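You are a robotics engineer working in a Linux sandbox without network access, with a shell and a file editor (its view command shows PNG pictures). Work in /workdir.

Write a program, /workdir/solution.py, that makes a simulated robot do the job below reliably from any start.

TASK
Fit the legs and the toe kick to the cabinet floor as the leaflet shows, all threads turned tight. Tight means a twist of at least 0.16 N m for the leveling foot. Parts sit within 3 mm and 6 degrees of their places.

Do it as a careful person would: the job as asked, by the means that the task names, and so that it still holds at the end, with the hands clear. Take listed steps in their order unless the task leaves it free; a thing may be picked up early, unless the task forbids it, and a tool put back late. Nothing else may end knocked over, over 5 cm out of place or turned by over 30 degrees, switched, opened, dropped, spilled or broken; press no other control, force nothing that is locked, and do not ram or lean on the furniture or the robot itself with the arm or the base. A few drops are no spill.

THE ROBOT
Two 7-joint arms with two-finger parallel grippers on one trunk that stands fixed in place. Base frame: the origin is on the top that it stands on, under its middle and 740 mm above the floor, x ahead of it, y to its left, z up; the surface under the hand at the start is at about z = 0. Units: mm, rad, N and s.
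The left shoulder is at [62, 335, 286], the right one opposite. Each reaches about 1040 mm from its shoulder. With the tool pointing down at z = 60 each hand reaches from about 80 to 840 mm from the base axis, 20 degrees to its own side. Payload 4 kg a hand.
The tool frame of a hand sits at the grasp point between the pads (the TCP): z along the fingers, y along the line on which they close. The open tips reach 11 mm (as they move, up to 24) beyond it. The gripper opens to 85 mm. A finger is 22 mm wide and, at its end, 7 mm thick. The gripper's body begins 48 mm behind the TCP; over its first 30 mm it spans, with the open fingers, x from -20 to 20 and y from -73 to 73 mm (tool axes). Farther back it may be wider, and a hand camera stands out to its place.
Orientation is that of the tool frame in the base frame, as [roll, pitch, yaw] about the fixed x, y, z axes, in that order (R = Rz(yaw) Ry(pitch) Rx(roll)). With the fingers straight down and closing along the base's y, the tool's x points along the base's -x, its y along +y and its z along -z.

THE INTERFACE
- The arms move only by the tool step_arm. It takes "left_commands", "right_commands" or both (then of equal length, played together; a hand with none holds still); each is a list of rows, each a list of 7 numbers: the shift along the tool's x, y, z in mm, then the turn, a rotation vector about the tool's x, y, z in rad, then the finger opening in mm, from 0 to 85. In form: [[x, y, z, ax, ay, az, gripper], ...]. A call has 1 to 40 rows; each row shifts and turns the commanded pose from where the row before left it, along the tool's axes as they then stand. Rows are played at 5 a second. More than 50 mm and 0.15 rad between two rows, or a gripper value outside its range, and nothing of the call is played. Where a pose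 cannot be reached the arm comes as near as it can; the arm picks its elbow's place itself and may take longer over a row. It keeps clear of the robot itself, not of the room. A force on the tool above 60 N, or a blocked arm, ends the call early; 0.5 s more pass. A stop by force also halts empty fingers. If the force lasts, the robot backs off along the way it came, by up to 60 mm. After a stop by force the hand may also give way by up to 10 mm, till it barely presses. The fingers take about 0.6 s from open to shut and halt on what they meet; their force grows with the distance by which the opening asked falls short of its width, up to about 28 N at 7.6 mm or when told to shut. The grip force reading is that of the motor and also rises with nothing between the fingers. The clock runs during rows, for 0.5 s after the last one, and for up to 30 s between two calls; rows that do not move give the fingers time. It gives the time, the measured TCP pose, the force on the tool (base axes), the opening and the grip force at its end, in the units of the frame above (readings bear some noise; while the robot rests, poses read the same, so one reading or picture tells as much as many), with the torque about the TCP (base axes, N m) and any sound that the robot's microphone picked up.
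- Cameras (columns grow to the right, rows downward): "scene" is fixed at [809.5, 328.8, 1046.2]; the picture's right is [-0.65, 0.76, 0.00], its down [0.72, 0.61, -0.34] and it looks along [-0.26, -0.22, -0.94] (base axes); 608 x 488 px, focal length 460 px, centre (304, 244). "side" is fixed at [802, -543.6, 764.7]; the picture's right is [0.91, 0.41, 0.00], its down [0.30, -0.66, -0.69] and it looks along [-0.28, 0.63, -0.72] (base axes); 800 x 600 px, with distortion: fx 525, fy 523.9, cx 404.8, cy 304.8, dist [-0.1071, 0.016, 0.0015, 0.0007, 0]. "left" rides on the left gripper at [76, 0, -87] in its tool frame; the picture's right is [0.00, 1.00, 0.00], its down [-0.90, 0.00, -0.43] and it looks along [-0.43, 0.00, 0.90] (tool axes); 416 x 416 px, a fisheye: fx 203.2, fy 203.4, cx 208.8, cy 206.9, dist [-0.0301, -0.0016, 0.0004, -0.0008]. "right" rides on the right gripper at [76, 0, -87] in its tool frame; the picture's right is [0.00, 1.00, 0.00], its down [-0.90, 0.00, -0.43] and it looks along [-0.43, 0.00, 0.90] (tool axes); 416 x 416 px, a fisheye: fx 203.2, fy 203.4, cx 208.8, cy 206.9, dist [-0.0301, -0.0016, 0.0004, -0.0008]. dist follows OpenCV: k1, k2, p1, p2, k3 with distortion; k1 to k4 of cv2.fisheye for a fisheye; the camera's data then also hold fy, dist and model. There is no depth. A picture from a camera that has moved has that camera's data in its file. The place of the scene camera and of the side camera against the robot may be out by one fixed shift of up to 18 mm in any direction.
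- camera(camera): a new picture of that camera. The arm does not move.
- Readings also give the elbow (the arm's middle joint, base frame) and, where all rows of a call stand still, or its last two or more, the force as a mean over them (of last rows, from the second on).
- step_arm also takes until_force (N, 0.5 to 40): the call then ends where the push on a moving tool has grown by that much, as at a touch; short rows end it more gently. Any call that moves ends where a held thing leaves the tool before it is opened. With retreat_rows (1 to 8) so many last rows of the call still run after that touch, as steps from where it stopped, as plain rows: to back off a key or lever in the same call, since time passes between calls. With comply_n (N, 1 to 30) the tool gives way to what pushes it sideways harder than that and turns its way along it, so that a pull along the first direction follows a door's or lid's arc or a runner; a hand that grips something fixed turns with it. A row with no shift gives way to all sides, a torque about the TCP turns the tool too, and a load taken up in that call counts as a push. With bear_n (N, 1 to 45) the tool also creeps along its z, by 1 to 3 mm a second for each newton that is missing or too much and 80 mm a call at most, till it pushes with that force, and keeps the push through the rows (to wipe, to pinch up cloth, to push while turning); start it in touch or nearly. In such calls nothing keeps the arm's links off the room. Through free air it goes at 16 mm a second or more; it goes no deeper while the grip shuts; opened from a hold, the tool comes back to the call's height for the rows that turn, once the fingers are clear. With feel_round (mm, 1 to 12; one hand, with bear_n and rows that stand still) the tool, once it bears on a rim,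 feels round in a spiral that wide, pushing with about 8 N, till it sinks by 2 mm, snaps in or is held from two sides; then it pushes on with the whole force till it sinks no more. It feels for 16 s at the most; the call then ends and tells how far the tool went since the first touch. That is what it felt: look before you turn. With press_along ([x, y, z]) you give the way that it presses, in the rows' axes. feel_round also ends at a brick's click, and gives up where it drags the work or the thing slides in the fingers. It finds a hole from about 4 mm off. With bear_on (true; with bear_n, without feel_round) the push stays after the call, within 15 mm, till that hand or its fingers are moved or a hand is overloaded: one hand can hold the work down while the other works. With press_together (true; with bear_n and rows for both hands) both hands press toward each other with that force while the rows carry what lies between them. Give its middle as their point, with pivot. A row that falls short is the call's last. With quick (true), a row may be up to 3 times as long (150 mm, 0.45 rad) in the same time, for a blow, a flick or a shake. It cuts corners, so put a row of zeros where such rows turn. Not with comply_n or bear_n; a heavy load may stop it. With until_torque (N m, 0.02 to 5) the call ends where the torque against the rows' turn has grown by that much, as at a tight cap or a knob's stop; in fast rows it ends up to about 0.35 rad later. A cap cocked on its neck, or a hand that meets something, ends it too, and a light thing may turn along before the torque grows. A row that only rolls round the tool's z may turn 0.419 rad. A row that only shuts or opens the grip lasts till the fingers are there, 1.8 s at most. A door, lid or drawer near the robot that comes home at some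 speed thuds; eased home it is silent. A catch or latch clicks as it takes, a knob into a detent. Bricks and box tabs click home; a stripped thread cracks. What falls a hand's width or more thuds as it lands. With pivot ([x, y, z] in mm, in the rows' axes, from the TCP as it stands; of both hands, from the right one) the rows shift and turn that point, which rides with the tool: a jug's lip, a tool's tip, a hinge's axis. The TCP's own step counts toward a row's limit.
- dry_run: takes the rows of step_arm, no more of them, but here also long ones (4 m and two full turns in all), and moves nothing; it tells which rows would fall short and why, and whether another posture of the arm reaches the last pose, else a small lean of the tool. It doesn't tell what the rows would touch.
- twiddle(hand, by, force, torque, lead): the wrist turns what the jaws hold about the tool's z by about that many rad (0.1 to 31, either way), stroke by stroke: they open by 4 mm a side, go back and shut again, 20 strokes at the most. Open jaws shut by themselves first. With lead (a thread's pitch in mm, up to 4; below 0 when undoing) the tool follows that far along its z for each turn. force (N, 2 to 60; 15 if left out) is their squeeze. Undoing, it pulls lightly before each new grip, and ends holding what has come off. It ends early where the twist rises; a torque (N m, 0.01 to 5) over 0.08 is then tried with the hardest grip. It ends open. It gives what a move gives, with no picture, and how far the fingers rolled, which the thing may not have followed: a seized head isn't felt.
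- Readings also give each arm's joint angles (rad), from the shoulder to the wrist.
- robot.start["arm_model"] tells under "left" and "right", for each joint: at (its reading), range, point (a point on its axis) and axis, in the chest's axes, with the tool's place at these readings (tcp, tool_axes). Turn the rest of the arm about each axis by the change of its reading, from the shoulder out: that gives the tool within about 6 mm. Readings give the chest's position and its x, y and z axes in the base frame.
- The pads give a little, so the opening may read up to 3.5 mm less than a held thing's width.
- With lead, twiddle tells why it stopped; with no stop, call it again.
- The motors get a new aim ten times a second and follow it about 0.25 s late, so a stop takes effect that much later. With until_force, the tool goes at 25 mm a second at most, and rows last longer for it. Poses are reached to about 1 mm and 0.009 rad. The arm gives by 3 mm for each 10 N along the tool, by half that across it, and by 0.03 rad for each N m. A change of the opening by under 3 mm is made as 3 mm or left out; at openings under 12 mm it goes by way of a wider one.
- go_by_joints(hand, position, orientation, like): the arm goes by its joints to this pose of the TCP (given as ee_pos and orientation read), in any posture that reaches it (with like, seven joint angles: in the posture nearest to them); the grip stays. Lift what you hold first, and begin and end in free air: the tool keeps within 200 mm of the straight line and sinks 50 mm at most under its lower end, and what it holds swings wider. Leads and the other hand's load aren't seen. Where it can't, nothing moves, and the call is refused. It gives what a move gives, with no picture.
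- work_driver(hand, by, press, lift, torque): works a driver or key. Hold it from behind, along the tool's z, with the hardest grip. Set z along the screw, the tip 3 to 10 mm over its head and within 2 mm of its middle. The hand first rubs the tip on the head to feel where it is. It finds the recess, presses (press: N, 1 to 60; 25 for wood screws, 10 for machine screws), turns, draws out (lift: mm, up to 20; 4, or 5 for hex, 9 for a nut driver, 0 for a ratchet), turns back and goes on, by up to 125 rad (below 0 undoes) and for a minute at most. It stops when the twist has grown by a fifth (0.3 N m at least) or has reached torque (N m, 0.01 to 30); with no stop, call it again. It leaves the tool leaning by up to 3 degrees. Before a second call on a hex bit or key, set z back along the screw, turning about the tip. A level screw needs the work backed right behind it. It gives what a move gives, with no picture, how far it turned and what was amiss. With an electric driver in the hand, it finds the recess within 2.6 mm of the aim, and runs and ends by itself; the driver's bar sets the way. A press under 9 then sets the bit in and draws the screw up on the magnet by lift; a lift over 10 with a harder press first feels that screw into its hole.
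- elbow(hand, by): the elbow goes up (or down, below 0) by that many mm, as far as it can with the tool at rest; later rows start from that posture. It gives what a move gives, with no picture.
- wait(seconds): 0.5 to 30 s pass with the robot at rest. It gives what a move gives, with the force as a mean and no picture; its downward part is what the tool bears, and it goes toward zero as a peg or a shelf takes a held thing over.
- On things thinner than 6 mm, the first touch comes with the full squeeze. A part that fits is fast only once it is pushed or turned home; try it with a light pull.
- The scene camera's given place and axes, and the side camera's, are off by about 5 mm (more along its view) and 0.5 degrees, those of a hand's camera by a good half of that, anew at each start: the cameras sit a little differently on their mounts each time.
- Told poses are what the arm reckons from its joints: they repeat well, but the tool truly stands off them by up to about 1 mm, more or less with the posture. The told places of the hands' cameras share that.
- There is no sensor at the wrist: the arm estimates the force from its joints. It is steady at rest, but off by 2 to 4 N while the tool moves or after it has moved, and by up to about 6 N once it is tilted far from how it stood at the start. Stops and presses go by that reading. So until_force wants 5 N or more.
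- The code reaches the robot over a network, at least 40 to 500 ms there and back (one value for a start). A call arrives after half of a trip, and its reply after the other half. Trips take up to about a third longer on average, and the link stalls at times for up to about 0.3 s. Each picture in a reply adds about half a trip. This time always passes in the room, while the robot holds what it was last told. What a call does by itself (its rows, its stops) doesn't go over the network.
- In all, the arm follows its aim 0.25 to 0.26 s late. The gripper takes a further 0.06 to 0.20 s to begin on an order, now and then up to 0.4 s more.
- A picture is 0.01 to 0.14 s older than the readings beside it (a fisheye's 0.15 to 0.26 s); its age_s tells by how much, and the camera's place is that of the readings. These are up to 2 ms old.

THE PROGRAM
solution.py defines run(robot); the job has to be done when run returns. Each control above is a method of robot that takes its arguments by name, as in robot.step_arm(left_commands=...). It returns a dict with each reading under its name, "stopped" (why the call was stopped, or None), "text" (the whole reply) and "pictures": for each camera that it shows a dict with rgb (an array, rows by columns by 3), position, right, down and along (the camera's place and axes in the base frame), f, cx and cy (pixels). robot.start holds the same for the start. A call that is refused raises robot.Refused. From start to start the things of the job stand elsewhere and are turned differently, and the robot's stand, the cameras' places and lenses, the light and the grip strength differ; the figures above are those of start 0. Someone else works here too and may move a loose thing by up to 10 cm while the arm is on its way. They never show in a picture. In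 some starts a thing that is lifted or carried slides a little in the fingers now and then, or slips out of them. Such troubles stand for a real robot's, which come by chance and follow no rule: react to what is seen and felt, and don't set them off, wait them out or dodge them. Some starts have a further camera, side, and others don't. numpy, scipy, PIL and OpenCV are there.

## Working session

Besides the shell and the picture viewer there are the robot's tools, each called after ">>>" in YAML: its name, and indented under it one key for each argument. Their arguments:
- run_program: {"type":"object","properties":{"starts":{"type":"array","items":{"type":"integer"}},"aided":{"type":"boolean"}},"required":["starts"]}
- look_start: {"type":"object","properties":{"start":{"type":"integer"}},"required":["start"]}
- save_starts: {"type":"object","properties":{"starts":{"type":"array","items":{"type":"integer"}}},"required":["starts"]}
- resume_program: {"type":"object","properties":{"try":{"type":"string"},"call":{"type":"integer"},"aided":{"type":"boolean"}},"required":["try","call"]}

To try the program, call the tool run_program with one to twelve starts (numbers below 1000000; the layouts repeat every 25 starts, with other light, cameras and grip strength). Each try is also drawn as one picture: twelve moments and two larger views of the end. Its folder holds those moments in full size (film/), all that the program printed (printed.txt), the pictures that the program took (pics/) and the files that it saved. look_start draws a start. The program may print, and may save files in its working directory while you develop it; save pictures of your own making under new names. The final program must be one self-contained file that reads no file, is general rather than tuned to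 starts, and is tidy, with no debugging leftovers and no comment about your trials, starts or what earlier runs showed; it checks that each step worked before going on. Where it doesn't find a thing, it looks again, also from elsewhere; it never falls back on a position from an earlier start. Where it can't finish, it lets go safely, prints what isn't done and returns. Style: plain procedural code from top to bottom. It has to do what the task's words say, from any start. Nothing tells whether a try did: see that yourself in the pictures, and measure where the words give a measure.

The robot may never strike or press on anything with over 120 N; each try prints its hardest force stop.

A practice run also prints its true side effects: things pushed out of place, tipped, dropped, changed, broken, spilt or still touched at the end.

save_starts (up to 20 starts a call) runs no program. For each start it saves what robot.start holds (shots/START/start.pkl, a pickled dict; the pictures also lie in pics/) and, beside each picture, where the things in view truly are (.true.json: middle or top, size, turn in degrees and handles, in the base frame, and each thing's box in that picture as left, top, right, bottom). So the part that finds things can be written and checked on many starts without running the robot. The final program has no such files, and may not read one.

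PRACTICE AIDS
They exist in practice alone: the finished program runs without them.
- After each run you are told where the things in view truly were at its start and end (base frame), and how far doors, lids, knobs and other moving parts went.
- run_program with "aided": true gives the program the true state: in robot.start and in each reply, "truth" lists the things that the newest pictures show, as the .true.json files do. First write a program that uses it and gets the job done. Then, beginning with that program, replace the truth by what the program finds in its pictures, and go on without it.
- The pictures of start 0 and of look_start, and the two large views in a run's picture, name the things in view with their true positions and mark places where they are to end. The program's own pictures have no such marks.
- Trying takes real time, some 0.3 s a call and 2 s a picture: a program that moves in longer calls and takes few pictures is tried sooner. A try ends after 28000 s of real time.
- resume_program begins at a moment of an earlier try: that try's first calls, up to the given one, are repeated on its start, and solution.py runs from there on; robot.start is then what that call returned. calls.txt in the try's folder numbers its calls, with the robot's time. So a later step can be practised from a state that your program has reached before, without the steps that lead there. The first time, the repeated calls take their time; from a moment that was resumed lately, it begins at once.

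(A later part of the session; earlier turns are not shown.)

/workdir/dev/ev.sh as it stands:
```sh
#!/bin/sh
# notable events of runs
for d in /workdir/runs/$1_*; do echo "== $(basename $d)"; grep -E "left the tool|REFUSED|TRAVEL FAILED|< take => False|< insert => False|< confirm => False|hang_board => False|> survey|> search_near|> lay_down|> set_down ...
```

```bash
cd /workdir; cat src/f_plans.py src/g_looks.py
```

```text
# ---------------------------------------------------------------- planning

APPROACH = 60           # the straight last stretch to a grip, and the first one away from it
ABOVE_ALL = 150         # no part of the job stands as high as this
PARKING = (480, 420, 290)       # where the left hand waits; the right one mirrors it
LEANS = (0, 10, 20, *range(30, 181, 15))
# Ways to grip: the point between the pads, the width there, the camera's headings round the part,
# how far the finger tips may reach past that point (the farther, the firmer), and a cost.
HOLDS = {"tube": [((0, 0, 74), 32, range(0, 360, 15), (17, 12, 7, 3), 0),
                  ((0, 0, 42), 32, range(0, 360, 15), (8, 3), 1.5)],
         "foot": [((0, 0, 35), 47.5, range(15, 360, 30), (9, 4.5, 2), 0),
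                  ((0, 0, 13), 19, range(0, 360, 15), (9, 5), 1)],
         "ring": [((0, 0, 10), 41, (0, 180), (7, 4), 0), ((7.5, 0, 10), 56, (90, 270), (6.5, 4), 1),
                  ((39, 0, 14), 30, (0, 180), (4,), 7)],
         "board": [((0, 0, 67), 12, (90, 270), (19,), 0)]}
RESTING_TILTS = {"tube": [[0], [90]], "ring": [[0], [90]], "foot": [[0], [61, 90], [180]], "board": []}
# How far above its seat a part first meets what takes it.
TRAVEL_IN = {"tube": 22, "ring": 68, "foot": 16, "board": 100}
SHOVE = 40              # how far a part that cannot be gripped is pushed


def shifted(poses, shift):
    poses = np.array(poses)
    poses[..., :3, 3] += shift
    return poses


def backed(poses, distance):
    """Tool poses drawn back along the fingers."""
    return shifted(poses, -distance * poses[..., :3, 2])


def obstacles(job, hand, *left_out):
    other = HANDS[1 - HANDS.index(hand)]
    return ([thing for thing in job["things"] if not any(thing is out for out in left_out)]
            + [{"kind": "gripper", "pose": tool_pose(job, other)}])


def room(tool, opening, things, load=None):
    """How near the gripper, and the part that it holds, come to the table or a thing; 30 at most."""
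    points = gripper_shape(int(opening))["points"]
    if load is not None:
        points = np.vstack([points, apply(load["held"], SHAPES[load["kind"]]["edges"][::3, 0])])
    points = apply(tool, points)
    least = min(30, points[:, 2].min())
    for thing in things:
        shape = SHAPES[thing["kind"]]
        near = np.linalg.norm(points - apply(thing["pose"], shape["middle"]), axis=1) < shape["radius"] + 30
        if near.any():
            least = min(least, distance_to(shape, thing["pose"], points[near]).min())
    return least


def raised(arm, pose, height, slope=0.3):
    """The pose lifted towards a height, as far as the arm gets with ease. A stretched arm gets
    higher if it also comes nearer, with this slope."""
    inward = unit((arm["shoulder"] - pose[:3, 3]) * (1, 1, 0))
    poses = np.array([shifted(pose, up * way) for up in np.linspace(0, max(0, height - pose[2, 3]), 8)
                      for way in (Z + slope * inward, Z)])
    return poses[max([0, *np.nonzero(np.isfinite(strain(arm, poses)))[0]])]


def routes(job, hand, goal, opening, load=None):
    """Free ways to a goal: the poses between which the arm goes by its joints, high enough for it."""
    arm, start, things = job["arms"][hand], tool_pose(job, hand), obstacles(job, hand, load)
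    hangs = 30 if load is None else SHAPES[load["kind"]]["radius"] * (2 if load["kind"] != "board" else 0.6)
    heights = [ABOVE_ALL + hangs + extra for extra in (0, 40, -30, 90)]
    if apart(goal[:3, 3], start[:3, 3]) < 130:
        heights = [0, max(start[2, 3], goal[2, 3]) + 30] + heights
    hub = pointing_down((480, SIDE[hand] * 250, 240))
    for between, slope, height in itertools.product(([], [hub]), (0, 0.3), heights):
        corners = [raised(arm, pose, height, slope) for pose in [start, *between, goal]]
        joints = posture(arm, np.array(corners))
        joints[0] += joints_of(job, hand) - posture(arm, start)
        swept = (forward(arm, angles) for first, last in zip(joints, joints[1:])
                 for angles in np.linspace(first, last, int(np.abs(last - first).max() / 0.07) + 2))
        if (all(room(pose, opening, things, load) > 15 for pose in swept)
                and all(room(pose, opening, things, load) > min(5, room(end, opening, things, load) - 1)
                        for end, corner in ((start, corners[0]), (goal, corners[-1]))
                        for pose in line(end, corner, 20))):
            yield corners


def viewpoints(job, hand, place, taken, part=None):
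    """Tool poses from which the camera sees a place, best first, and not as the taken views do."""
    arm, things, start = job["arms"][hand], obstacles(job, hand), tool_pose(job, hand)
    options = list(itertools.product(range(0, 360, 20), (-30, -15, 0, 15, 30, 45), (115, 170)))
    poses = np.array([pointing_down(place, heading, lean) @ frame((0, 0, -distance))
                      for heading, lean, distance in options])
    eyes = poses[:, :3, :3] @ np.array([76, 0, -87]) + poses[:, :3, 3]
    costs = (strain(arm, poses) + [abs(lean + 10) / 40 + distance / 150 for _, lean, distance in options]
             + np.linalg.norm(poses[:, :3, :3] - start[:3, :3], axis=(1, 2)) / 4)
    for view in taken:
        costs += np.clip(unit(eyes - place) @ unit(view["camera"][:3, 3] - place) - 0.8, 0, 1) * 20
    screens = [(SHAPES[thing["kind"]], thing["pose"]) for thing in things
               if thing is not part or thing["kind"] == "board"]
    for index in np.argsort(costs)[:np.isfinite(costs).sum()]:
        if room(poses[index], 85, things) > 20 and all(
                entry_of_rays(shape, pose, eyes[index], place[None])[0] > 0.95 for shape, pose in screens):
            yield poses[index]


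@functools.lru_cache(maxsize=None)
def grips_of(kind):
    """All grips on a kind of part: the tool in the part's frame, the width, and a cost."""
    grips = []
    for point, width, headings, depths, cost in HOLDS[kind]:
        for heading, depth, lean in itertools.product(headings, depths, {*LEANS, *(-a for a in LEANS)}):
            end_on = max(0, 1 - abs(lean - 25) / 22) if kind == "tube" else 0
            grips.append((pointing_down(point, heading, lean) @ frame((0, 0, depth - finger_tip(width))),
                          width, 0.6 * (1 - depth / depths[0]) + 1.5 * end_on + cost))
    return [np.array(column) for column in zip(*grips)]


def hover_over(tools, kind):
    """From where the camera sees both the held part and the place that takes it."""
    aside = 30 + 70 * tools[..., 2:3, 0].clip(0)        # a lean brings the camera over the part
    return shifted(tools, Z * (TRAVEL_IN[kind] + 35) - aside * unit(tools[..., :3, 0] * (1, 1, 0)))


def lean_cost(tools, most):
    leans = np.degrees(np.arccos(np.clip(-tools[..., 2, 2], -1, 1)))
    return np.where(leans < most, leans / 45 + (leans / 45) ** 2, np.inf)


def reach_cost(job, hand, *tools):
    """The most strain in poses that the hand takes in turn, which keep off where the other one waits."""
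    waiting = np.multiply(PARKING, (1, -SIDE[hand], 1))
    return np.where(apart(tools[0][..., :3, 3], waiting) > 170,
                    np.max([strain(job["arms"][hand], poses) for poses in tools], axis=0), np.inf)


def free_opening(tool, width, part, things, margin):
    """The widest fitting opening with which the fingers can come to a grip and leave it, or None.

    With the part in them they have to pass straight up or down, with this margin.
    """
    if room(tool, width, things) < 1.4 or any(room(shifted(tool, Z * up), width, things) < margin
                                              for up in (20, 45, 75)):
        return None
    for opening in (width + 24, width + 12):
        if all(room(backed(tool, back), opening, things) > 1.4 + back / 15
               and room(backed(tool, back), opening, [part]) > 1 for back in (0, 15, 35, APPROACH)):
            return opening
    return None


def plans(job, part, goals, start=None):
    """Ways to bring a part from its place, or a start, to one of the goals, best first.

    A goal is a pose and the cost of going on from there, which is nothing for a seat.
    """
    kind, things, options = part["kind"], others(job, part), []
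    start = part["pose"] if start is None else start
    ends, end_costs = np.array([pose for pose, _ in goals]), np.array([cost for _, cost in goals])
    steep = np.isfinite(lean_cost(start @ grips_of(kind)[0], 62))
    grips, widths, grip_costs = (column[steep] for column in grips_of(kind))
    takes, puts = start @ grips, ends[None] @ grips[:, None]
    put_costs = end_costs + 1.5 * lean_cost(puts, np.where(end_costs > 0, 62, 52))
    for hand in HANDS:
        costs = (grip_costs + lean_cost(takes, 62) + max(0, -SIDE[hand] * start[1, 3]) / 80
                 + reach_cost(job, hand, takes, backed(takes, APPROACH), shifted(takes, Z * 80)))
        pairs = np.nonzero(np.isfinite(costs[:, None] + put_costs))
        totals = costs[pairs[0]] + put_costs[pairs] + reach_cost(
            job, hand, puts[pairs], backed(puts[pairs], APPROACH), hover_over(puts[pairs], kind))
        options += [(total, hand, grip, end) for total, grip, end in zip(totals, *pairs) if total < np.inf]
    openings = {}
    for cost, hand, grip, end in sorted(options):
        take, put, width = takes[grip], puts[grip, end], widths[grip]
        if grip not in openings:
            openings[grip] = free_opening(take, width, dict(part, pose=start), things, 1.4)
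        release = openings[grip] and free_opening(put, width, dict(part, pose=ends[end]), things,
                                                  9 if end_costs[end] else 2.5)
        if release:
            yield {"hand": hand, "grip": grips[grip], "width": width, "opening": openings[grip],
                   "release": release, "goal": ends[end], "cost": cost}


def seat_of(job, kind, socket):
    """Where a part belongs. A foot's seat is where it stands in the bore, before it is turned."""
    floor = job["floor"]["pose"]
    if kind == "board":
        return floor @ frame((115.3, 0, PANEL_TOP))
    return floor @ frame((*SOCKETS[socket], {"tube": PANEL_TOP, "ring": SOCKET_TOP, "foot": 92}[kind]))


def seat_goals(job, kind, socket):
    turns = {"tube": range(0, 360, 90), "foot": range(0, 360, 15)}.get(kind, [0])
    return [(seat_of(job, kind, socket) @ turned(Z, angle), 0) for angle in turns]


def rest_goals(job, part, tilts, onward):
    """Free places to set a part down with such tilts, from which it can go on to an onward goal."""
    kind, goals, roll = part["kind"], [], np.degrees(np.arctan2(*part["pose"][2, :2]))
    places = [apply(job["floor"]["pose"], (x, 0, PANEL_TOP)) for x in (0, -70, 70)]
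    if any(tilts):
        places += [(x, y, 0) for x in (440, 500, 560, 620) for y in range(-495, 496, 55)]
    for place, heading, tilt in itertools.product(places, range(0, 360, 30), tilts):
        pose = resting(kind, place, place[2], heading, tilt, roll)
        points = apply(pose, SHAPES[kind]["edges"][:, 0])
        if all(distance_to(SHAPES[thing["kind"]], thing["pose"], points).min() > 12
               for thing in others(job, part) if not (place[2] and thing is job["floor"])):
            goals += [(pose, 0.1 + plan["cost"] + 0.6 * (not place[2]))
                      for plan in itertools.islice(plans(job, part, onward, pose), 1)]
    return goals


def cheapest(goals, tilts, count):
    """The best goals of each tilt."""
    goals = sorted(goals, key=lambda goal: goal[1])
    return [goal for tilt in tilts for goal in [g for g in goals if abs(tilt_of(g[0]) - tilt) < 1][:count]]


def stages(job, part, socket):
    """Goals for a part: its seat, and then rests upright, lying and upside down, each a step farther."""
    onward = seat_goals(job, part["kind"], socket)
    yield onward
    for tilts in RESTING_TILTS[part["kind"]]:
        goals = rest_goals(job, part, tilts, onward)
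        onward = onward + cheapest(goals, tilts, 36 // len(tilts))
        if any(tilts) and tilt_of(part["pose"]) > 150:      # it can be laid down on any of its sides
            goals = [(pose @ turned(Z, angle), cost) for pose, cost in cheapest(goals, tilts, 30)
                     for angle in range(0, 360, 30)]
        yield goals


def shoves(job, part):
    """Pushes with shut fingers that bring a part into the open, best first: hand, tool pose, shift."""
    things, middle = others(job, part), middle_of(part)
    level = top_below(things, middle)
    body = apply(part["pose"], SHAPES[part["kind"]]["edges"][::3, 0]) + (0, 0, 4)
    around = np.array([(*(middle[:2] + offset), level + 8) for radius in (25, 45, 65) for offset in circle(radius)])

    def blocked(points):
        return sum((distance_to(SHAPES[thing["kind"]], thing["pose"], points) < 0).sum() for thing in things)

    for way in sorted(np.c_[circle(1), np.zeros(24)],
                      key=lambda way: blocked(around + way * SHOVE) + job["random"].uniform(0, 8)):
        end = middle + way * SHOVE
        if (end[0] > 660 or abs(end[1]) > 520 or top_below(things, end) != level
                or any(blocked(body + way * SHOVE * share) for share in (0.5, 1))):
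            continue
        for height, heading in itertools.product((5, 14, 23), range(0, 360, 30)):
            over = pointing_down((*middle[:2], level + height + finger_tip(0)), heading)
            tool = next(tool for tool in (shifted(over, -way * back) for back in itertools.count(15, 3))
                        if room(tool, 0, [part]) > 4)
            path = np.array([shifted(tool, way * (SHOVE + 5) * share + Z * up)
                             for share in (0, 0.3, 0.6, 1) for up in (0, 25, APPROACH)])
            hand = min(HANDS, key=lambda hand: reach_cost(job, hand, path).max())
            if np.isfinite(reach_cost(job, hand, path).max()) and all(room(pose, 0, things) > 2 for pose in path):
                yield hand, tool, way * (SHOVE + 5)


# ---------------------------------------------------------------- getting about and looking

NEEDED = {"tube": 4, "ring": 2, "foot": 4, "board": 1}
# Place and heading of the left hand for the pictures of the table; the right one mirrors them.
SURVEY = [(590, 480, 270, 90), (380, 430, 230, 100), (440, 290, 270, 90), (620, 290, 270, 90),
          (590, 120, 270, 90), (400, 130, 270, 90), (350, -10, 270, 90), (540, -20, 270, 90),
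          (390, 210, 270, -90), (560, 440, 270, -90)]
# The same, from the floor's middle, for the pictures that tell how the camera sits.
FLOOR_VIEWS = [(0, 100, 190, -90), (0, -10, 130, -90), (-60, 0, 130, 0), (0, 10, 130, 90), (-80, 60, 200, 0)]


def others(job, *left_out):
    return [thing for thing in job["things"] if not any(thing is out for out in left_out)]


def middle_of(part):
    return apply(part["pose"], SHAPES[part["kind"]]["middle"])


def nearer_hand(part):
    return "left" if middle_of(part)[1] > 0 else "right"


def loose(job, kind):
    return [part for part in job["things"] if part["kind"] == kind and "socket" not in part]


def fitted(job, kind, socket):
    return next((part for part in job["things"] if part["kind"] == kind and part.get("socket") == socket), None)


def missing_kinds(job):
    return [kind for kind, count in NEEDED.items() if sum(t["kind"] == kind for t in job["things"]) < count]


def look(job, hand):
    picture = job["robot"].camera(camera=hand)["pictures"][hand]
    view = view_of(picture, hand, tool_pose(job, hand), job["last"][hand + "_grip_width"])
    return develop(job, view) if hand in job["wood"] else view


def set_fingers(job, hand, opening):
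    return play(job, hand, [tool_pose(job, hand)], opening)


def travel(job, hand, goal, opening=None, load=None):
    """Takes the tool to a goal on a free way. Returns why it failed, or None."""
    opening = job["opening"][hand] if opening is None else opening
    widest = job["last"][hand + "_grip_width"] if load else max(opening, job["opening"][hand])
    stop = "no free way"
    for refusals in range(3):
        corners = next(itertools.islice(routes(job, hand, goal, widest, load), refusals, None), None)
        if corners is None:
            break
        stop = None
        if corners[0][2, 3] > tool_pose(job, hand)[2, 3] + 3:
            stop = move(job, hand, corners[0], opening)
        elif opening != job["opening"][hand]:
            stop = set_fingers(job, hand, opening)
        for corner in corners[1:]:
            stop = stop or swing_to(job, hand, corner)
        if corners[-1][2, 3] > goal[2, 3] + 1:
            stop = stop or move(job, hand, goal)
        if not (stop or "").startswith("refused"):
            break
    if not stop and np.linalg.norm((tool_pose(job, hand) - goal)[:3, 3]) > 8:
        stop = "fell short"
    return stop


def park(job, hand):
    """Takes the hand up and to its own side, out of the other's way."""
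    goal = pointing_down(np.multiply(PARKING, (1, SIDE[hand], 1)))
    if np.abs(tool_pose(job, hand) - goal).max() > 10 and travel(job, hand, goal, 85):
        move(job, hand, raised(job["arms"][hand], tool_pose(job, hand), PARKING[2]))
        swing_to(job, hand, goal)


def work_with(job, hand):
    park(job, HANDS[1 - HANDS.index(hand)])


def tour(job, hand, stations, origin=(0, 0, 0), load=None):
    """Pictures from a list of places and headings, as far as the hand gets to them."""
    poses = [pointing_down(np.add(origin, (x, SIDE[hand] * y, z)), SIDE[hand] * heading)
             for x, y, z, heading in stations]
    return [look(job, hand) for pose in poses
            if np.isfinite(strain(job["arms"][hand], pose)) and not travel(job, hand, pose, load=load)]


def look_at(job, hand, place, views, part=None):
    """Adds to the views one of the place from a new side."""
    for pose in itertools.islice(viewpoints(job, hand, np.array(place), views, part), 3):
        if not travel(job, hand, pose):
            return views + [look(job, hand)]
    return views


def shift_floor(job, pose):
    """Gives the floor a new pose; what is fitted to it goes along."""
    change = frame(pose[:3, 3] * (1, 1, 0)) @ turned(Z, yaw_of(pose)) @ inverse(job["floor"]["pose"])
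    for thing in job["things"]:
        if thing is job["floor"] or "socket" in thing:
            thing["pose"] = change @ thing["pose"]


def check_floor(job, views):
    """Updates the floor's pose from close views. False if it is not where it was."""
    pose, matched = fit("sockets", job["floor"]["pose"], views, (3, 3, 0.01, 0.01, 0.01, 1),
                        others(job, job["floor"]), reaches=(7, 5, 3, 2.5, 2.5))
    if matched > 0.35:
        shift_floor(job, pose)
    return matched > 0.35


def find_floor(job, views):
    pose, quality = find_big("floor", views, others(job, job["floor"]))
    if quality > 0.5:
        shift_floor(job, pose)
    return quality > 0.5


def follow_floor(job, hand, view, load=None):
    """Checks the floor in a close view. If it is not there, finds it anew and returns False."""
    if check_floor(job, [view]):
        return True
    find_floor(job, tour(job, hand, SURVEY[2:9], load=load) or [view])
    return False


def find_parts(job, views, cells):
    """Adds the missing parts that the views show over these cells of the table, and returns them."""
    added = []
    for group, key, radius in ((["board"], "orange", 200), (["tube", "ring", "foot"], "dark", 35)):
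        for place in lumps(views, job["things"], cells, key, radius) if set(group) & {*missing_kinds(job)} else []:
            kinds = [kind for kind in missing_kinds(job) if kind in group]
            if kinds and all(np.linalg.norm(middle_of(part) - place) > 25 for part in added):
                part = identify(place, kinds, views, job["things"])
                if part and part["purity"] > 0.3 and (part["matched"] > 0.3 or key == "orange"):
                    added.append(part)
                    job["things"].append(part)
    return added


def search_legs(job, place=(0, 0, 0), radius=np.inf):
    """Looks for missing rings and feet on the fitted tubes near a place."""
    for kind, tube in itertools.product(ON_LEG, [fitted(job, "tube", socket) for socket in range(4)]):
        if not tube or kind not in missing_kinds(job) or apart(middle_of(tube), place) > radius:
            continue
        if all(apart(middle_of(tube), middle_of(thing)) > 15 for thing in job["things"] if thing["kind"] == kind):
            hand, views = nearer_hand(tube), []
            work_with(job, hand)
            for _ in range(3):
                views = look_at(job, hand, middle_of(tube), views, tube)
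            part = views and identify_on_leg(kind, tube, views, job["things"])
            if part:
                job["things"].append({**part, "seen by": hand})


def calibrate_cameras(job, views):
    """Measures the cameras' colours and how they sit. False if the floor is not to be seen."""
    for hand in HANDS:
        job["wood"][hand] = wood_colour([view for view in views if view["hand"] == hand])
    if not find_floor(job, [develop(job, view) for view in views]):
        return False
    for hand in HANDS[::-1]:
        work_with(job, hand)
        close = tour(job, hand, FLOOR_VIEWS, job["floor"]["pose"][:3, 3])
        own = close + [develop(job, view) for view in views if view["hand"] == hand]
        mount = job["mounts"][hand]
        if calibrate(job, hand, job["floor"]["pose"], own)[1] < 0.45:
            job["mounts"][hand] = mount
            return False
    return True


def survey(job):
    """Looks over the whole table and finds everything anew that is not fitted."""
    views, aside = [], job["random"].uniform(-30, 30, 3) * job["calibrated"]
    for hand in HANDS:
        work_with(job, hand)
        views += tour(job, hand, SURVEY, aside)
    if any(sum(view["hand"] == hand for view in views) < 4 for hand in HANDS):
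        return
    job["calibrated"] = job["calibrated"] or calibrate_cameras(job, views)
    job["things"] = [thing for thing in job["things"]
                     if thing["kind"] in ("arm base", "floor") or "socket" in thing]
    if not find_floor(job, [develop(job, view) for view in views]):
        return
    for kind in ("rack", "stand", "leaflet"):
        pose, quality = find_big(kind, views, job["things"])
        if quality > 0.4:
            job["things"].append({"kind": kind, "pose": pose})
    find_parts(job, views, TABLE)
    search_legs(job)


def search_near(job, hand, part, views=()):
    """Forgets where a part was, and looks for it round that place, then all over the table."""
    missing = missing_kinds(job)
    job["things"], place, views = others(job, part), middle_of(part), list(views)
    for _ in range(4 - len(views)):
        views = look_at(job, hand, (*place[:2], 70), views)
    first = np.clip((place[:2] - TABLE[0, 0]) // CELL - 40, 0, None).astype(int)
    cells = TABLE[first[0]:first[0] + 81, first[1]:first[1] + 81]
    for found in find_parts(job, views, cells) if views and cells.size else []:
        found["failures"] = part.get("failures", 0)
        if apart(middle_of(found), place) < 25 and found["kind"] != "board":
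            found["seen by"] = hand
    search_legs(job, place, 70)
    if set(missing_kinds(job)) - set(missing):
        survey(job)


def inspect(job, hand, part):
    """Measures a loose part from close by, or finds where it has gone."""
    work_with(job, hand)
    views = []
    for mark in (MARKS[part["kind"]] * 2)[:2]:
        views = look_at(job, hand, apply(part["pose"], mark), views, part)
    pose, matched = refine(part["kind"], part["pose"], views, others(job, part)) if views else (None, 0)
    if matched > (0.45 if part["kind"] == "board" else 0.6):
        part["pose"], part["seen by"] = pose, hand
    else:
        search_near(job, hand, part, views)
```

```bash
cd /workdir; dev/ev.sh 024 120 16; cat dev/drop.py
```

```text
== 024_start26
[ 252.7 #102] * go_by_joints right {} p [543.8 54.7 246.5] F [ 0. 2.6 -1.2] w 0.0 dt3.7 heard: thud stopped (right hand)
[ 266.8 #108] > search_near right tube(543.9 54.7 165.9|y1.9 t0.1) [view view]
[ 420.8 #172] > lay_down tube(374.3 -391.0 94.9|y-75.9 t90.2) plan<right w32 o56 cost8.5 lean105>
[ 568.3 #251] > search_near left ring(505.5 391.4 114.0|y-0.1 t1.7) [view view]
[ 658.9 #295] * step_arm left {} p [475.5 148.7 220. ] F [-1.4 0.4 -1.1] w 55.8 dt1.1 heard: thud
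[ 671.0 #302] > search_near left foot(475.5 149.0 173.1|y-148.9 t0.1) [view view]
[1034.2 #404] * step_arm left {} p [516.4 306.5 120. ] F [-2.5 0.4 -1.1] w 3.1 dt1.6 stopped in row 6 (left hand): the h
[1043.4 #410] > search_near left foot(516.9 307.1 68.2|y14.9 t0.8) [view view]
[1079.8 #422] * step_arm left {} p [524.1 201.7 219.9] F [-2.5 -1. -2. ] w 55.8 dt1.0 heard: thud
[1090.3 #429] > search_near left foot(524.5 201.4 168.4|y1.1 t0.1) [view view]
[1491.1 #549] > search_near left ring(565.4 63.9 41.2|y0.4 t0.2) [view view]
== 024_start27
[ 271.9 #125] * step_arm right {} p [ 355.8 -399.5 246.1] F [ 2.2 -0.5 -0.8] w 7.6 dt1.4 heard: thud stopped in row 4 (r
[ 271.9 #125] > set_down tube(355.1 -399.2 166.0|y10.7 t0.4) plan<right w32 o56 cost0.7 lean10> (354.3 -397.7 -0.4|y10.5
[ 285.4 #135] > search_near right tube(355.1 -399.2 166.0|y10.7 t0.4) [view view]
[ 322.7 #156] > search_near right tube(513.4 -72.5 75.3|y0.6 t0.1) [view view]
[ 433.4 #221] * step_arm left {} p [541.1 440.5 122.8] F [-0.1 0.7 -1.9] w 0.4 dt1.5 stopped in row 6 (left hand): the h
[ 443.2 #227] > search_near left ring(541.5 440.6 98.0|y0.0 t1.2) [view view]
[ 514.0 #264] > search_near left ring(534.4 -92.3 44.5|y0.3 t2.1) [view view]
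[1215.3 #472] > search_near left board(341.8 345.2 111.2|y-0.2 t0.4) [view view]
[1248.0 #490] > search_near right board(342.7 344.8 48.0|y179.4 t16.5)
[1297.7 #501] > search_near left board(263.5 343.5 66.1|y178.0 t94.9) []
[1324.4 #513] > survey 
[1431.9 #559] > search_near left board(342.1 345.3 44.4|y179.2 t17.6) [view view]
[1446.0 #567] > search_near left board(328.9 345.7 39.2|y179.6 t5.8) [view view]
[1479.5 #584] > search_near right board(342.2 343.9 46.5|y179.8 t16.8)
[1518.6 #593] > survey 
[1634.9 #641] > survey 
== 024_start28
[ 224.5 #84] > lay_down tube(603.6 -489.9 80.1|y50.4 t0.4) plan<right w32 o56 cost7.3 lean60>
[ 267.6 #101] > search_near right tube(425.0 -464.9 14.3|y5.9 t89.4)
[ 481.3 #191] > search_near right tube(424.5 -434.7 14.4|y99.7 t88.7)
[ 525.5 #210] > lay_down tube(418.0 -472.4 94.8|y103.2 t89.9) plan<right w32 o56 cost7.2 lean60>
[ 661.1 #277] > search_near left ring(591.1 -150.0 40.0|y0.5 t0.0) [view view]
[ 956.1 #382] > search_near left foot(514.9 306.7 87.2|y14.7 t1.3) [view view]
[1350.3 #462] > lay_down foot(327.2 336.4 104.8|y-97.2 t89.9) plan<left w19 o43 cost10.5 lean90>
== 024_start30
[ 458.5 #220] > search_near left ring(589.4 388.5 34.7|y0.3 t0.4) [view view]
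[ 538.1 #261] * step_arm left {} p [591.3 359.6 138.2] F [1.3 0. 1.1] w 64.8 dt1.0 heard: thud
[ 549.4 #268] > search_near left ring(584.7 356.8 114.8|y25.3 t0.7) [view view]
[ 626.9 #309] * step_arm left {} p [576.8 131.3 220.6] F [ 0.1 -0.3 1.3] w 55.6 dt1.4 heard: thud
[ 628.3 #310] * step_arm left {} p [576.8 131.3 220.5] F [ 0.1 -0.4 1.2] w 0.0 dt1.4 heard: thud
[ 637.4 #316] > search_near left foot(579.7 128.1 167.1|y29.3 t0.1) [view view]
[ 662.8 #326] > survey 
[1163.5 #487] * step_arm left {} p [444.5 176. 220.3] F [ 1.7 -1.1 0.6] w 55.9 dt1.0 heard: thud
[1173.2 #494] > search_near left foot(445.3 180.5 173.4|y-0.7 t0.0) [view view]
[1219.7 #504] > survey 
[1363.5 #552] > search_near right foot(274.4 -667.9 15.0|y9.2 t71.0) [view view]
[1370.6 #556] > survey 
[1551.9 #618] > survey 
[1759.9 #680] > survey 
[1868.1 #722] > survey 
[2080.5 #784] > survey 
== 024_start32
[ 206.4 #77] > lay_down tube(677.7 -56.8 80.0|y24.0 t0.5) plan<right w32 o56 cost7.1 lean60>
[ 207.9 #79] REFUSED go_by_joints it found no way there; nothing moved
[ 209.3 #81] REFUSED go_by_joints it found no way there; nothing moved
[ 209.3 #82] REFUSED go_by_joints it found no way there; nothing moved
[ 209.3 #82] TRAVEL FAILED right (508.4 -456.2 102.4|y-127.7 t146.8) refused: it found no way there; nothing moved
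[ 209.3 #82] TRAVEL FAILED right (342.9 -207.9 157.2|y-100.0 t165.0) no free way
[ 209.3 #82] TRAVEL FAILED right (332.6 -207.9 157.2|y-80.0 t165.0) no free way
[ 209.3 #82] TRAVEL FAILED right (352.6 -211.4 157.2|y-120.0 t165.0) no free way
[ 209.3 #82] TRAVEL FAILED right (342.9 -207.9 157.2|y-100.0 t165.0) no free way
[ 209.3 #82] TRAVEL FAILED right (332.6 -207.9 157.2|y-80.0 t165.0) no free way
[ 209.3 #82] TRAVEL FAILED right (352.6 -211.4 157.2|y-120.0 t165.0) no free way
[ 209.3 #82] > search_near right tube(337.6 -237.1 1.1|y7.7 t0.3) []
[ 209.3 #82] TRAVEL FAILED right (342.9 -207.9 181.1|y-100.0 t165.0) no free way
[ 209.3 #82] TRAVEL FAILED right (352.6 -211.4 181.1|y-120.0 t165.0) no free way
[ 209.3 #82] TRAVEL FAILED right (360.6 -218.1 181.1|y-140.0 t165.0) no free way
[ 209.3 #82] TRAVEL FAILED right (342.9 -207.9 181.1|y-100.0 t165.0) no free way
== 024_start33
[ 417.9 #186] > search_near left ring(526.4 -132.9 144.6|y0.8 t0.4) [view view]
[ 541.3 #242] > search_near left foot(660.8 327.0 4.3|y33.0 t7.5) [view view]
[ 908.3 #345] > search_near left foot(402.4 106.2 143.1|y0.4 t0.2) [view view]
[ 970.9 #356] > lay_down foot(653.7 326.8 88.7|y87.1 t62.4) plan<left w48 o72 cost4.2 lean60>
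[1227.1 #434] > search_near left foot(339.9 37.7 7.8|y-149.1 t60.1) [view view]
[1292.2 #448] > search_near left foot(339.8 37.3 8.8|y-148.6 t61.1) [view view]
[1353.9 #461] > search_near left foot(339.9 37.5 8.8|y-148.6 t61.2) [view view]
[1369.3 #465] > survey 
[1501.2 #507] > search_near left foot(339.1 37.1 5.8|y-155.6 t59.9) [view view]
[1563.7 #519] > lay_down foot(338.3 38.1 87.2|y-148.8 t61.6) plan<left w48 o60 cost5.4 lean75>
[1849.2 #617] > search_near right ring(556.7 -133.2 44.0|y19.4 t2.4) [view view]
== 024_start39
[ 203.3 #77] * step_arm right {} p [ 636.8 -307.8 160.2] F [ 0.1 0.5 -1.4] w 18.7 dt1.9 stopped in row 8 (right hand): t
[ 203.3 #77] > set_down tube(637.3 -307.6 80.3|y10.2 t0.3) plan<right w32 o56 cost0.0 lean0> (636.7 -307.2 -0.7|y9.6 t0.
[ 217.9 #87] > search_near right tube(637.3 -307.6 80.3|y10.2 t0.3) [view view]
[ 393.0 #158] * step_arm right {} p [ 460.9 -343.5 136.5] F [ 0.8 -2.5 -1.5] w 0.0 dt1.4 stopped in row 5 (right hand): 
[ 402.1 #164] > search_near right tube(461.2 -343.4 56.1|y4.0 t0.3) [view view]
[ 439.8 #177] * go_by_joints right {} p [591.5 35.5 246.2] F [-1.4 2.9 0. ] w 0.0 dt2.3 heard: thud stopped (right hand)
[ 448.5 #183] > search_near right tube(591.6 35.8 165.9|y86.8 t0.1) [view view]
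[ 547.9 #233] > search_near left tube(418.0 -88.4 74.7|y-0.2 t0.2) [view view]
[ 654.5 #251] > lay_down tube(388.0 -84.8 110.0|y-93.1 t99.2) plan<right w32 o56 cost7.7 lean105>
[ 786.7 #294] > lay_down tube(638.8 10.4 108.7|y30.2 t99.7) plan<right w32 o56 cost7.8 lean105>
[ 934.9 #365] > search_near left ring(581.9 -123.1 40.0|y0.1 t0.0) [view view]
[1005.5 #399] > search_near left ring(505.3 391.7 34.2|y0.1 t1.0) [view view]
[1610.0 #558] > lay_down foot(335.7 246.1 103.9|y-71.6 t90.8) plan<right w19 o43 cost9.6 lean75>
[1845.8 #637] > search_near left board(390.9 297.1 114.8|y0.1 t0.6) [view view]
== 024_start45
[ 546.0 #223] > search_near left ring(544.2 -136.2 142.9|y-4.1 t0.4) [view view]
[1057.2 #382] > search_near left foot(598.9 101.3 143.3|y-4.4 t0.3) [view view]
[1172.8 #401] > lay_down foot(336.6 284.0 85.7|y-87.0 t60.2) plan<right w48 o72 cost8.1 lean60>
[1395.2 #448] > search_near left foot(560.8 160.4 8.7|y-69.0 t62.4) [view view]
[1462.9 #460] > search_near left foot(560.7 160.7 9.1|y-69.7 t62.1)
[1535.2 #474] > search_near left foot(602.0 151.2 8.7|y-88.9 t62.2) [view view]
[1592.9 #485] > search_near left foot(602.3 151.4 9.4|y-61.0 t63.3)
[1706.7 #506] > search_near left foot(639.5 140.3 9.5|y-103.8 t62.5)
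[1776.5 #520] > search_near left foot(605.2 139.8 8.0|y-106.2 t61.5) [view view]
[1849.4 #534] > search_near right foot(605.2 139.9 8.8|y-105.1 t61.4)
[1883.0 #544] > survey 
[2038.8 #595] > search_near left foot(644.6 140.2 8.1|y-73.4 t61.7) [view view]
[2107.4 #608] > search_near left foot(644.6 140.2 9.0|y-100.3 t62.5)
[2174.3 #622] > search_near left foot(606.5 138.5 8.3|y-107.9 t61.8) [view view]
[2247.7 #636] > search_near right foot(606.5 138.5 8.8|y-107.3 t61.5)
[2336.1 #655] > search_near left foot(644.3 141.7 7.4|y-101.8 t61.6) [view view]

# practice only: sets up mishaps to exercise the recovery
import re as _re
_m=_re.search(r'start(\d+)',_os.getcwd()); _N=int(_m[1]) if _m else 0
_SETS=[{'wall':1,'twist':1,'foot':[(1,'lift')]},{'ring':[(0,'hover')],'pop':1,'foot':[(2,'hover')]},{'foot':[(0,'transit'),(3,'transit')],'ring':[(1,'lift')],'pop':1},{'board':[(0,'lift')],'tube':[(3,'hover')],'twist':1}]
_D={'count':{}}
def _set(job):
    if 'set' not in _D:
        n=_N if _m else int(abs(job['floor']['pose'][0,3]*1000))
        _D['set']=dict(_SETS[n%4]); _D['rng']=np.random.default_rng(n); _log('SET',n%4,_os.getcwd())
    return _D['set']
_take0=take
def take(job,part,plan):
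    S=_set(job); r=_take0(job,part,plan); k=part['kind']; h=plan['hand']; rng=_D['rng']
    if not r: return r
    n=_D['count'][k]=_D['count'].get(k,-1)+1
    mode=dict(S.get(k,[])).get(n)
    if not mode: return r
    if mode!='lift':
        goal=hover_over(plan['goal']@inverse(part['held']),k)
        if mode=='transit':
            s=rng.uniform(0.3,0.8); goal[:2,3]=goal[:2,3]*s+(1-s)*tool_pose(job,h)[:2,3]; goal[2,3]=220
        travel(job,h,goal,load=part)
    pose_in_hand(job,h,part); _log('DROP',k,mode,_ps(part['pose']))
    set_fingers(job,h,plan['width']+8); set_fingers(job,h,0)
    return False
_push0=push_in
def push_in(job,hand,part,mouth,seat):
    if part['kind']=='ring' and _set(job).pop('twist',0):
        _log('DROP twist'); return _push0(job,hand,part,mouth@turned(Z,-22),seat@turned(Z,-22))
    return _push0(job,hand,part,mouth,seat)
_fit_part0=fit_part
def fit_part(job,kind,socket):
    S=_set(job)
    if kind=='board' and S.pop('pop',0):
        so=int(_D['rng'].integers(2)); ring=fitted(job,'ring',so); P=ring['pose']; plan=next(plans(job,ring,seat_goals(job,'ring',so)),None); _log('DROP pop',so,_fmt(plan))
        if plan:
            h=plan['hand']; work_with(job,h); confirm(job,h,ring)
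            if grip(job,ring,plan):
                up=shifted(ring['pose'],Z*9); play(job,h,[p@inverse(ring['held']) for p in line(ring['pose'],up,3)+line(up,up@turned(Z,22),3)]); let_go(job,h,plan['release'])
    if kind=='tube' and S.pop('wall',0):
        st=[t for t in job['things'] if t['kind']=='stand'][0]; c=st['pose'][:3,3]; ax=max(st['pose'][:3,:2].T.tolist()+(-st['pose'][:3,:2].T).tolist(),key=lambda a:-a[1]); ax=np.array(ax)
        hd=np.degrees(np.arctan2(ax[1],ax[0])); goals=[(resting('tube',c+ax*140+np.cross(Z,ax)*o,0,hd+e,90,r),1) for e in (0,180) for r in range(0,360,90) for o in (0,-40,40)]
        for p in loose(job,'tube'):
            if p['pose'][2,3]>2.5: continue
            inspect(job,'right',p); plan=next(plans(job,p,goals),None)
            if plan and plan['hand']=='right' and take(job,p,plan) and lay_down(job,p,plan):
                inspect(job,'right',p); m=middle_of(p); tool=pointing_down((*(m+ax*32)[:2],10+finger_tip(0)),hd+90)
                tool=min([tool,tool@turned(Z,180)],key=lambda t:strain(job['arms']['right'],t)); gap=(m-c)@ax-116
                if not travel(job,'right',backed(tool,60),0):
                    move(job,'right',tool,step=6); move(job,'right',shifted(tool,-ax*(gap+8)),step=2,until_force=8); move(job,'right',tool,step=6); move(job,'right',backed(tool,60),40)
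                _log('DROP wall'); search_near(job,'right',p); break
    return _fit_part0(job,kind,socket)
```

```bash
cd /workdir; cat dev/wrap.py; ls runs/024_start32; wc -l runs/024_start32/log.txt
```

```text
# ======================================================================== development wrapper
import pickle as _pk, time as _tm, traceback as _tb
np.set_printoptions(precision=2, suppress=True, linewidth=200)
_NM={'cabinet floor':'floor','foot rack':'rack','leg stand':'stand','cabinet leg leaflet':'leaflet','toe kick board':'board','leg tube':'tube','leveling foot':'foot','toe kick ring':'ring'}
_S={'t':0,'truth':None,'depth':0,'n':0,'log':None,'rec':None,'job':None}
def _log(*a):
    _S['log'].write('[%6.1f #%d] '%(_S['t'],_S['n'])+'  '*_S['depth']+' '.join(str(x) for x in a)+'\n'); _S['log'].flush()
def _ps(P): return '(%.1f %.1f %.1f|y%.1f t%.1f)'%(*P[:3,3],yaw_of(P),tilt_of(P))
def _vs_truth(kind,P):
    T=[o for o in (_S['truth'] or []) if _NM[o['name']]=={'sockets':'floor','hooks':'board','held ring':'ring'}.get(kind,kind)]
    if not T: return ''
    m=apply(P,SHAPES[{'sockets':'floor','hooks':'board','held ring':'ring'}.get(kind,kind)]['middle']); o=min(T,key=lambda o:np.linalg.norm(m-o['centre'])); per={'tube':90,'foot':30}.get(kind,360)
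    return ' err%s dyaw %.1f truetilt %s'%((m-o['centre']).round(1),(yaw_of(P)+90-o['yaw']+per/2)%per-per/2,o.get('tilt'))
def _fmt(x):
    if isinstance(x,np.ndarray) and x.shape==(4,4): return _ps(x)
    if isinstance(x,dict):
        if 'robot' in x: _S['job']=x; return ''
        if 'grip' in x: return 'plan<%s w%.0f o%.0f cost%.1f lean%.0f>'%(x['hand'],x['width'],x['opening'],x['cost'],180-tilt_of(x['grip']))
        if 'kind' in x: return x['kind']+_ps(x['pose'])+(' m%.2f p%.2f'%(x['matched'],x['purity']) if 'matched' in x and _S.get('infit')==0 and _S.pop('full',0) else '')
        if 'rgb' in x: return 'view'
    if isinstance(x,(list,tuple)): return '['+' '.join(_fmt(y) for y in x)+']' if len(x)<5 else '[%d]'%len(x)
    if isinstance(x,(float,np.floating)): return '%.2f'%x
    if callable(x): return 'fn'
    return str(x) if not isinstance(x,np.ndarray) or x.size<8 else 'arr'
def _trace(name,enter=True):
    f=globals()[name]
    def g(*a,**k):
        s=' '.join(_fmt(x) for x in a)
        if enter: _log('>',name,s)
        _S['depth']+=1
        try: r=f(*a,**k)
        finally: _S['depth']-=1
        if not enter or r is not None: _log('<',name,'' if enter else s,'=>',_fmt(r))
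        return r
    globals()[name]=g
def _tracefit(name):
    f=globals()[name]
    def g(kind,pose,views,*a,**k):
        _S['infit']=_S.get('infit',0)+1
        try: r=f(kind,pose,views,*a,**k)
        finally: _S['infit']-=1
        if not _S['infit']: _log(name,kind,len(views),_ps(r[0]),'m%.2f'%r[1],'d',(r[0]-pose)[:3,3].round(1),_vs_truth(kind,r[0]))
        return r
    globals()[name]=g
def _traceid():
    f=identify
    def g(place,kinds,*a):
        _S['infit']=_S.get('infit',0)+1
        try: r=f(place,kinds,*a)
        finally: _S['infit']-=1
        _S['full']=1; _log('identify',place.round(),_fmt(r),_vs_truth(r['kind'],r['pose']) if r else ''); return r
    globals()['identify']=g
for _n in ('survey','search_near','inspect','take','insert','push_in','confirm','lay_down','set_down','tighten','hang_board','fit_part','calibrate_cameras','shove','turn_home','search_legs'): _trace(_n)
for _n in ('lower','measure_in_hand','choose','calibrate','find_big'): _trace(_n,False)
_tracefit('fit'); _tracefit('refine'); _traceid()
_travel=travel
def travel(job,hand,goal,*a,**k):
    r=_travel(job,hand,goal,*a,**k)
    if r: _log('TRAVEL FAILED',hand,_ps(goal),r)
    return r
class _Robot:
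    def __init__(s,r): s.r=r; s.start=r.start; s.Refused=r.Refused; _pk.dump(r.start,_S['rec'])
    def __getattr__(s,name):
        def call(**k):
            _S['n']+=1
            try: r=getattr(s.r,name)(**k)
            except s.Refused as e:
                _log('REFUSED',name,e); _pk.dump((name,k,str(e)),_S['rec']); raise
            _pk.dump((name,k,r),_S['rec']); _S['rec'].flush()
            if name=='camera': _S['truth']=r.get('truth')
            t0=_S['t']; _S['t']=r.get('time',_S['t'])
            if name!='camera':
                h=k.get('hand') or ('left' if 'left_commands' in k else 'right')
                extra=[l for l in r['text'].split('\n') if l and not l.startswith(('left_','right_','chest','time','left joints','right joints'))]
                opts={a:b for a,b in k.items() if a in('until_force','feel_round','bear_n','by')}
                if r['stopped'] or extra or 'feel_round' in k or _S.get('verbose'):
                    extra=[l.split('; the commanded')[0].replace('the force on the tool changed by as much as was asked','TOUCH') for l in extra]; _log('  *',name,h,opts,'p',np.array(r[h+'_ee_pos']),'F',np.array(r[h+'_force']),'w',r[h+'_grip_width'],'dt%.1f'%(_S['t']-t0),*extra)
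            return r
        return call
_run=run
def run(robot):
    _S['log']=open('log.txt','w'); _S['rec']=open('rec.pkl','wb')
    try: _run(_Robot(robot))
    except SystemExit: pass
    except Exception: _log(_tb.format_exc()); print(_tb.format_exc()[-900:])
    print('time',_S['t'],'calls',_S['n'],'cpu',round(_tm.process_time()))
import os as _os
def _dumpjob(job):
    _pk.dump({k:v for k,v in job.items() if k!='robot'},open('job_%d.pkl'%_S['n'],'wb'))
def _saving(name):
    f=globals()[name]
    def g(job,*a,**k):
        if name=='hang_board': job['dev']=a
        _dumpjob(job); return f(job,*a,**k)
    globals()[name]=g
for _n in ('fit_part','tighten','hang_board'): _saving(_n)
_prepare=prepare
def prepare(robot):
    if robot.start.get('time',0)<1: return _prepare(robot)
    def gap(f):
        l=_pk.load(open(f,'rb'))['last']; return sum(np.abs(np.subtract(l[k],robot.start[k])).sum() for k in ('left_ee_pos','right_ee_pos'))+abs(l['time']-robot.start['time'])/10
    f=min(['/workdir/runs/'+x for x in open('/workdir/dev/resume.txt').read().split()],key=gap); job=_pk.load(open(f,'rb')); job['robot']=robot; print('resume',f,round(gap(f),1))
    _S['n']=int(f.split('job_')[1][:-4]); _S['t']=robot.start['time']
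    if 'experiment' in globals(): experiment(job); job['calibrated']=False
    return job
def _traceleg():
    f=identify_on_leg
    def g(kind,tube,*a):
        _S['infit']=_S.get('infit',0)+1; R=[]; f0=globals()['fit']
        def spy(*a,**k): r=f0(*a,**k); R.append(r); return r
        globals()['fit']=spy
        try: r=f(kind,tube,*a)
        finally: _S['infit']-=1; globals()['fit']=f0
        P,m=max(R,key=lambda r:r[1]); _log('on_leg',kind,tube['socket'],_ps(P),'m%.2f'%m,_vs_truth(kind,P)); return r
    globals()['identify_on_leg']=g
_traceleg()
calls.txt
film
film.png
job_117.pkl
job_142.pkl
job_166.pkl
job_188.pkl
log.txt
pics
printed.txt
rec.pkl
solution.py
228 runs/024_start32/log.txt
```

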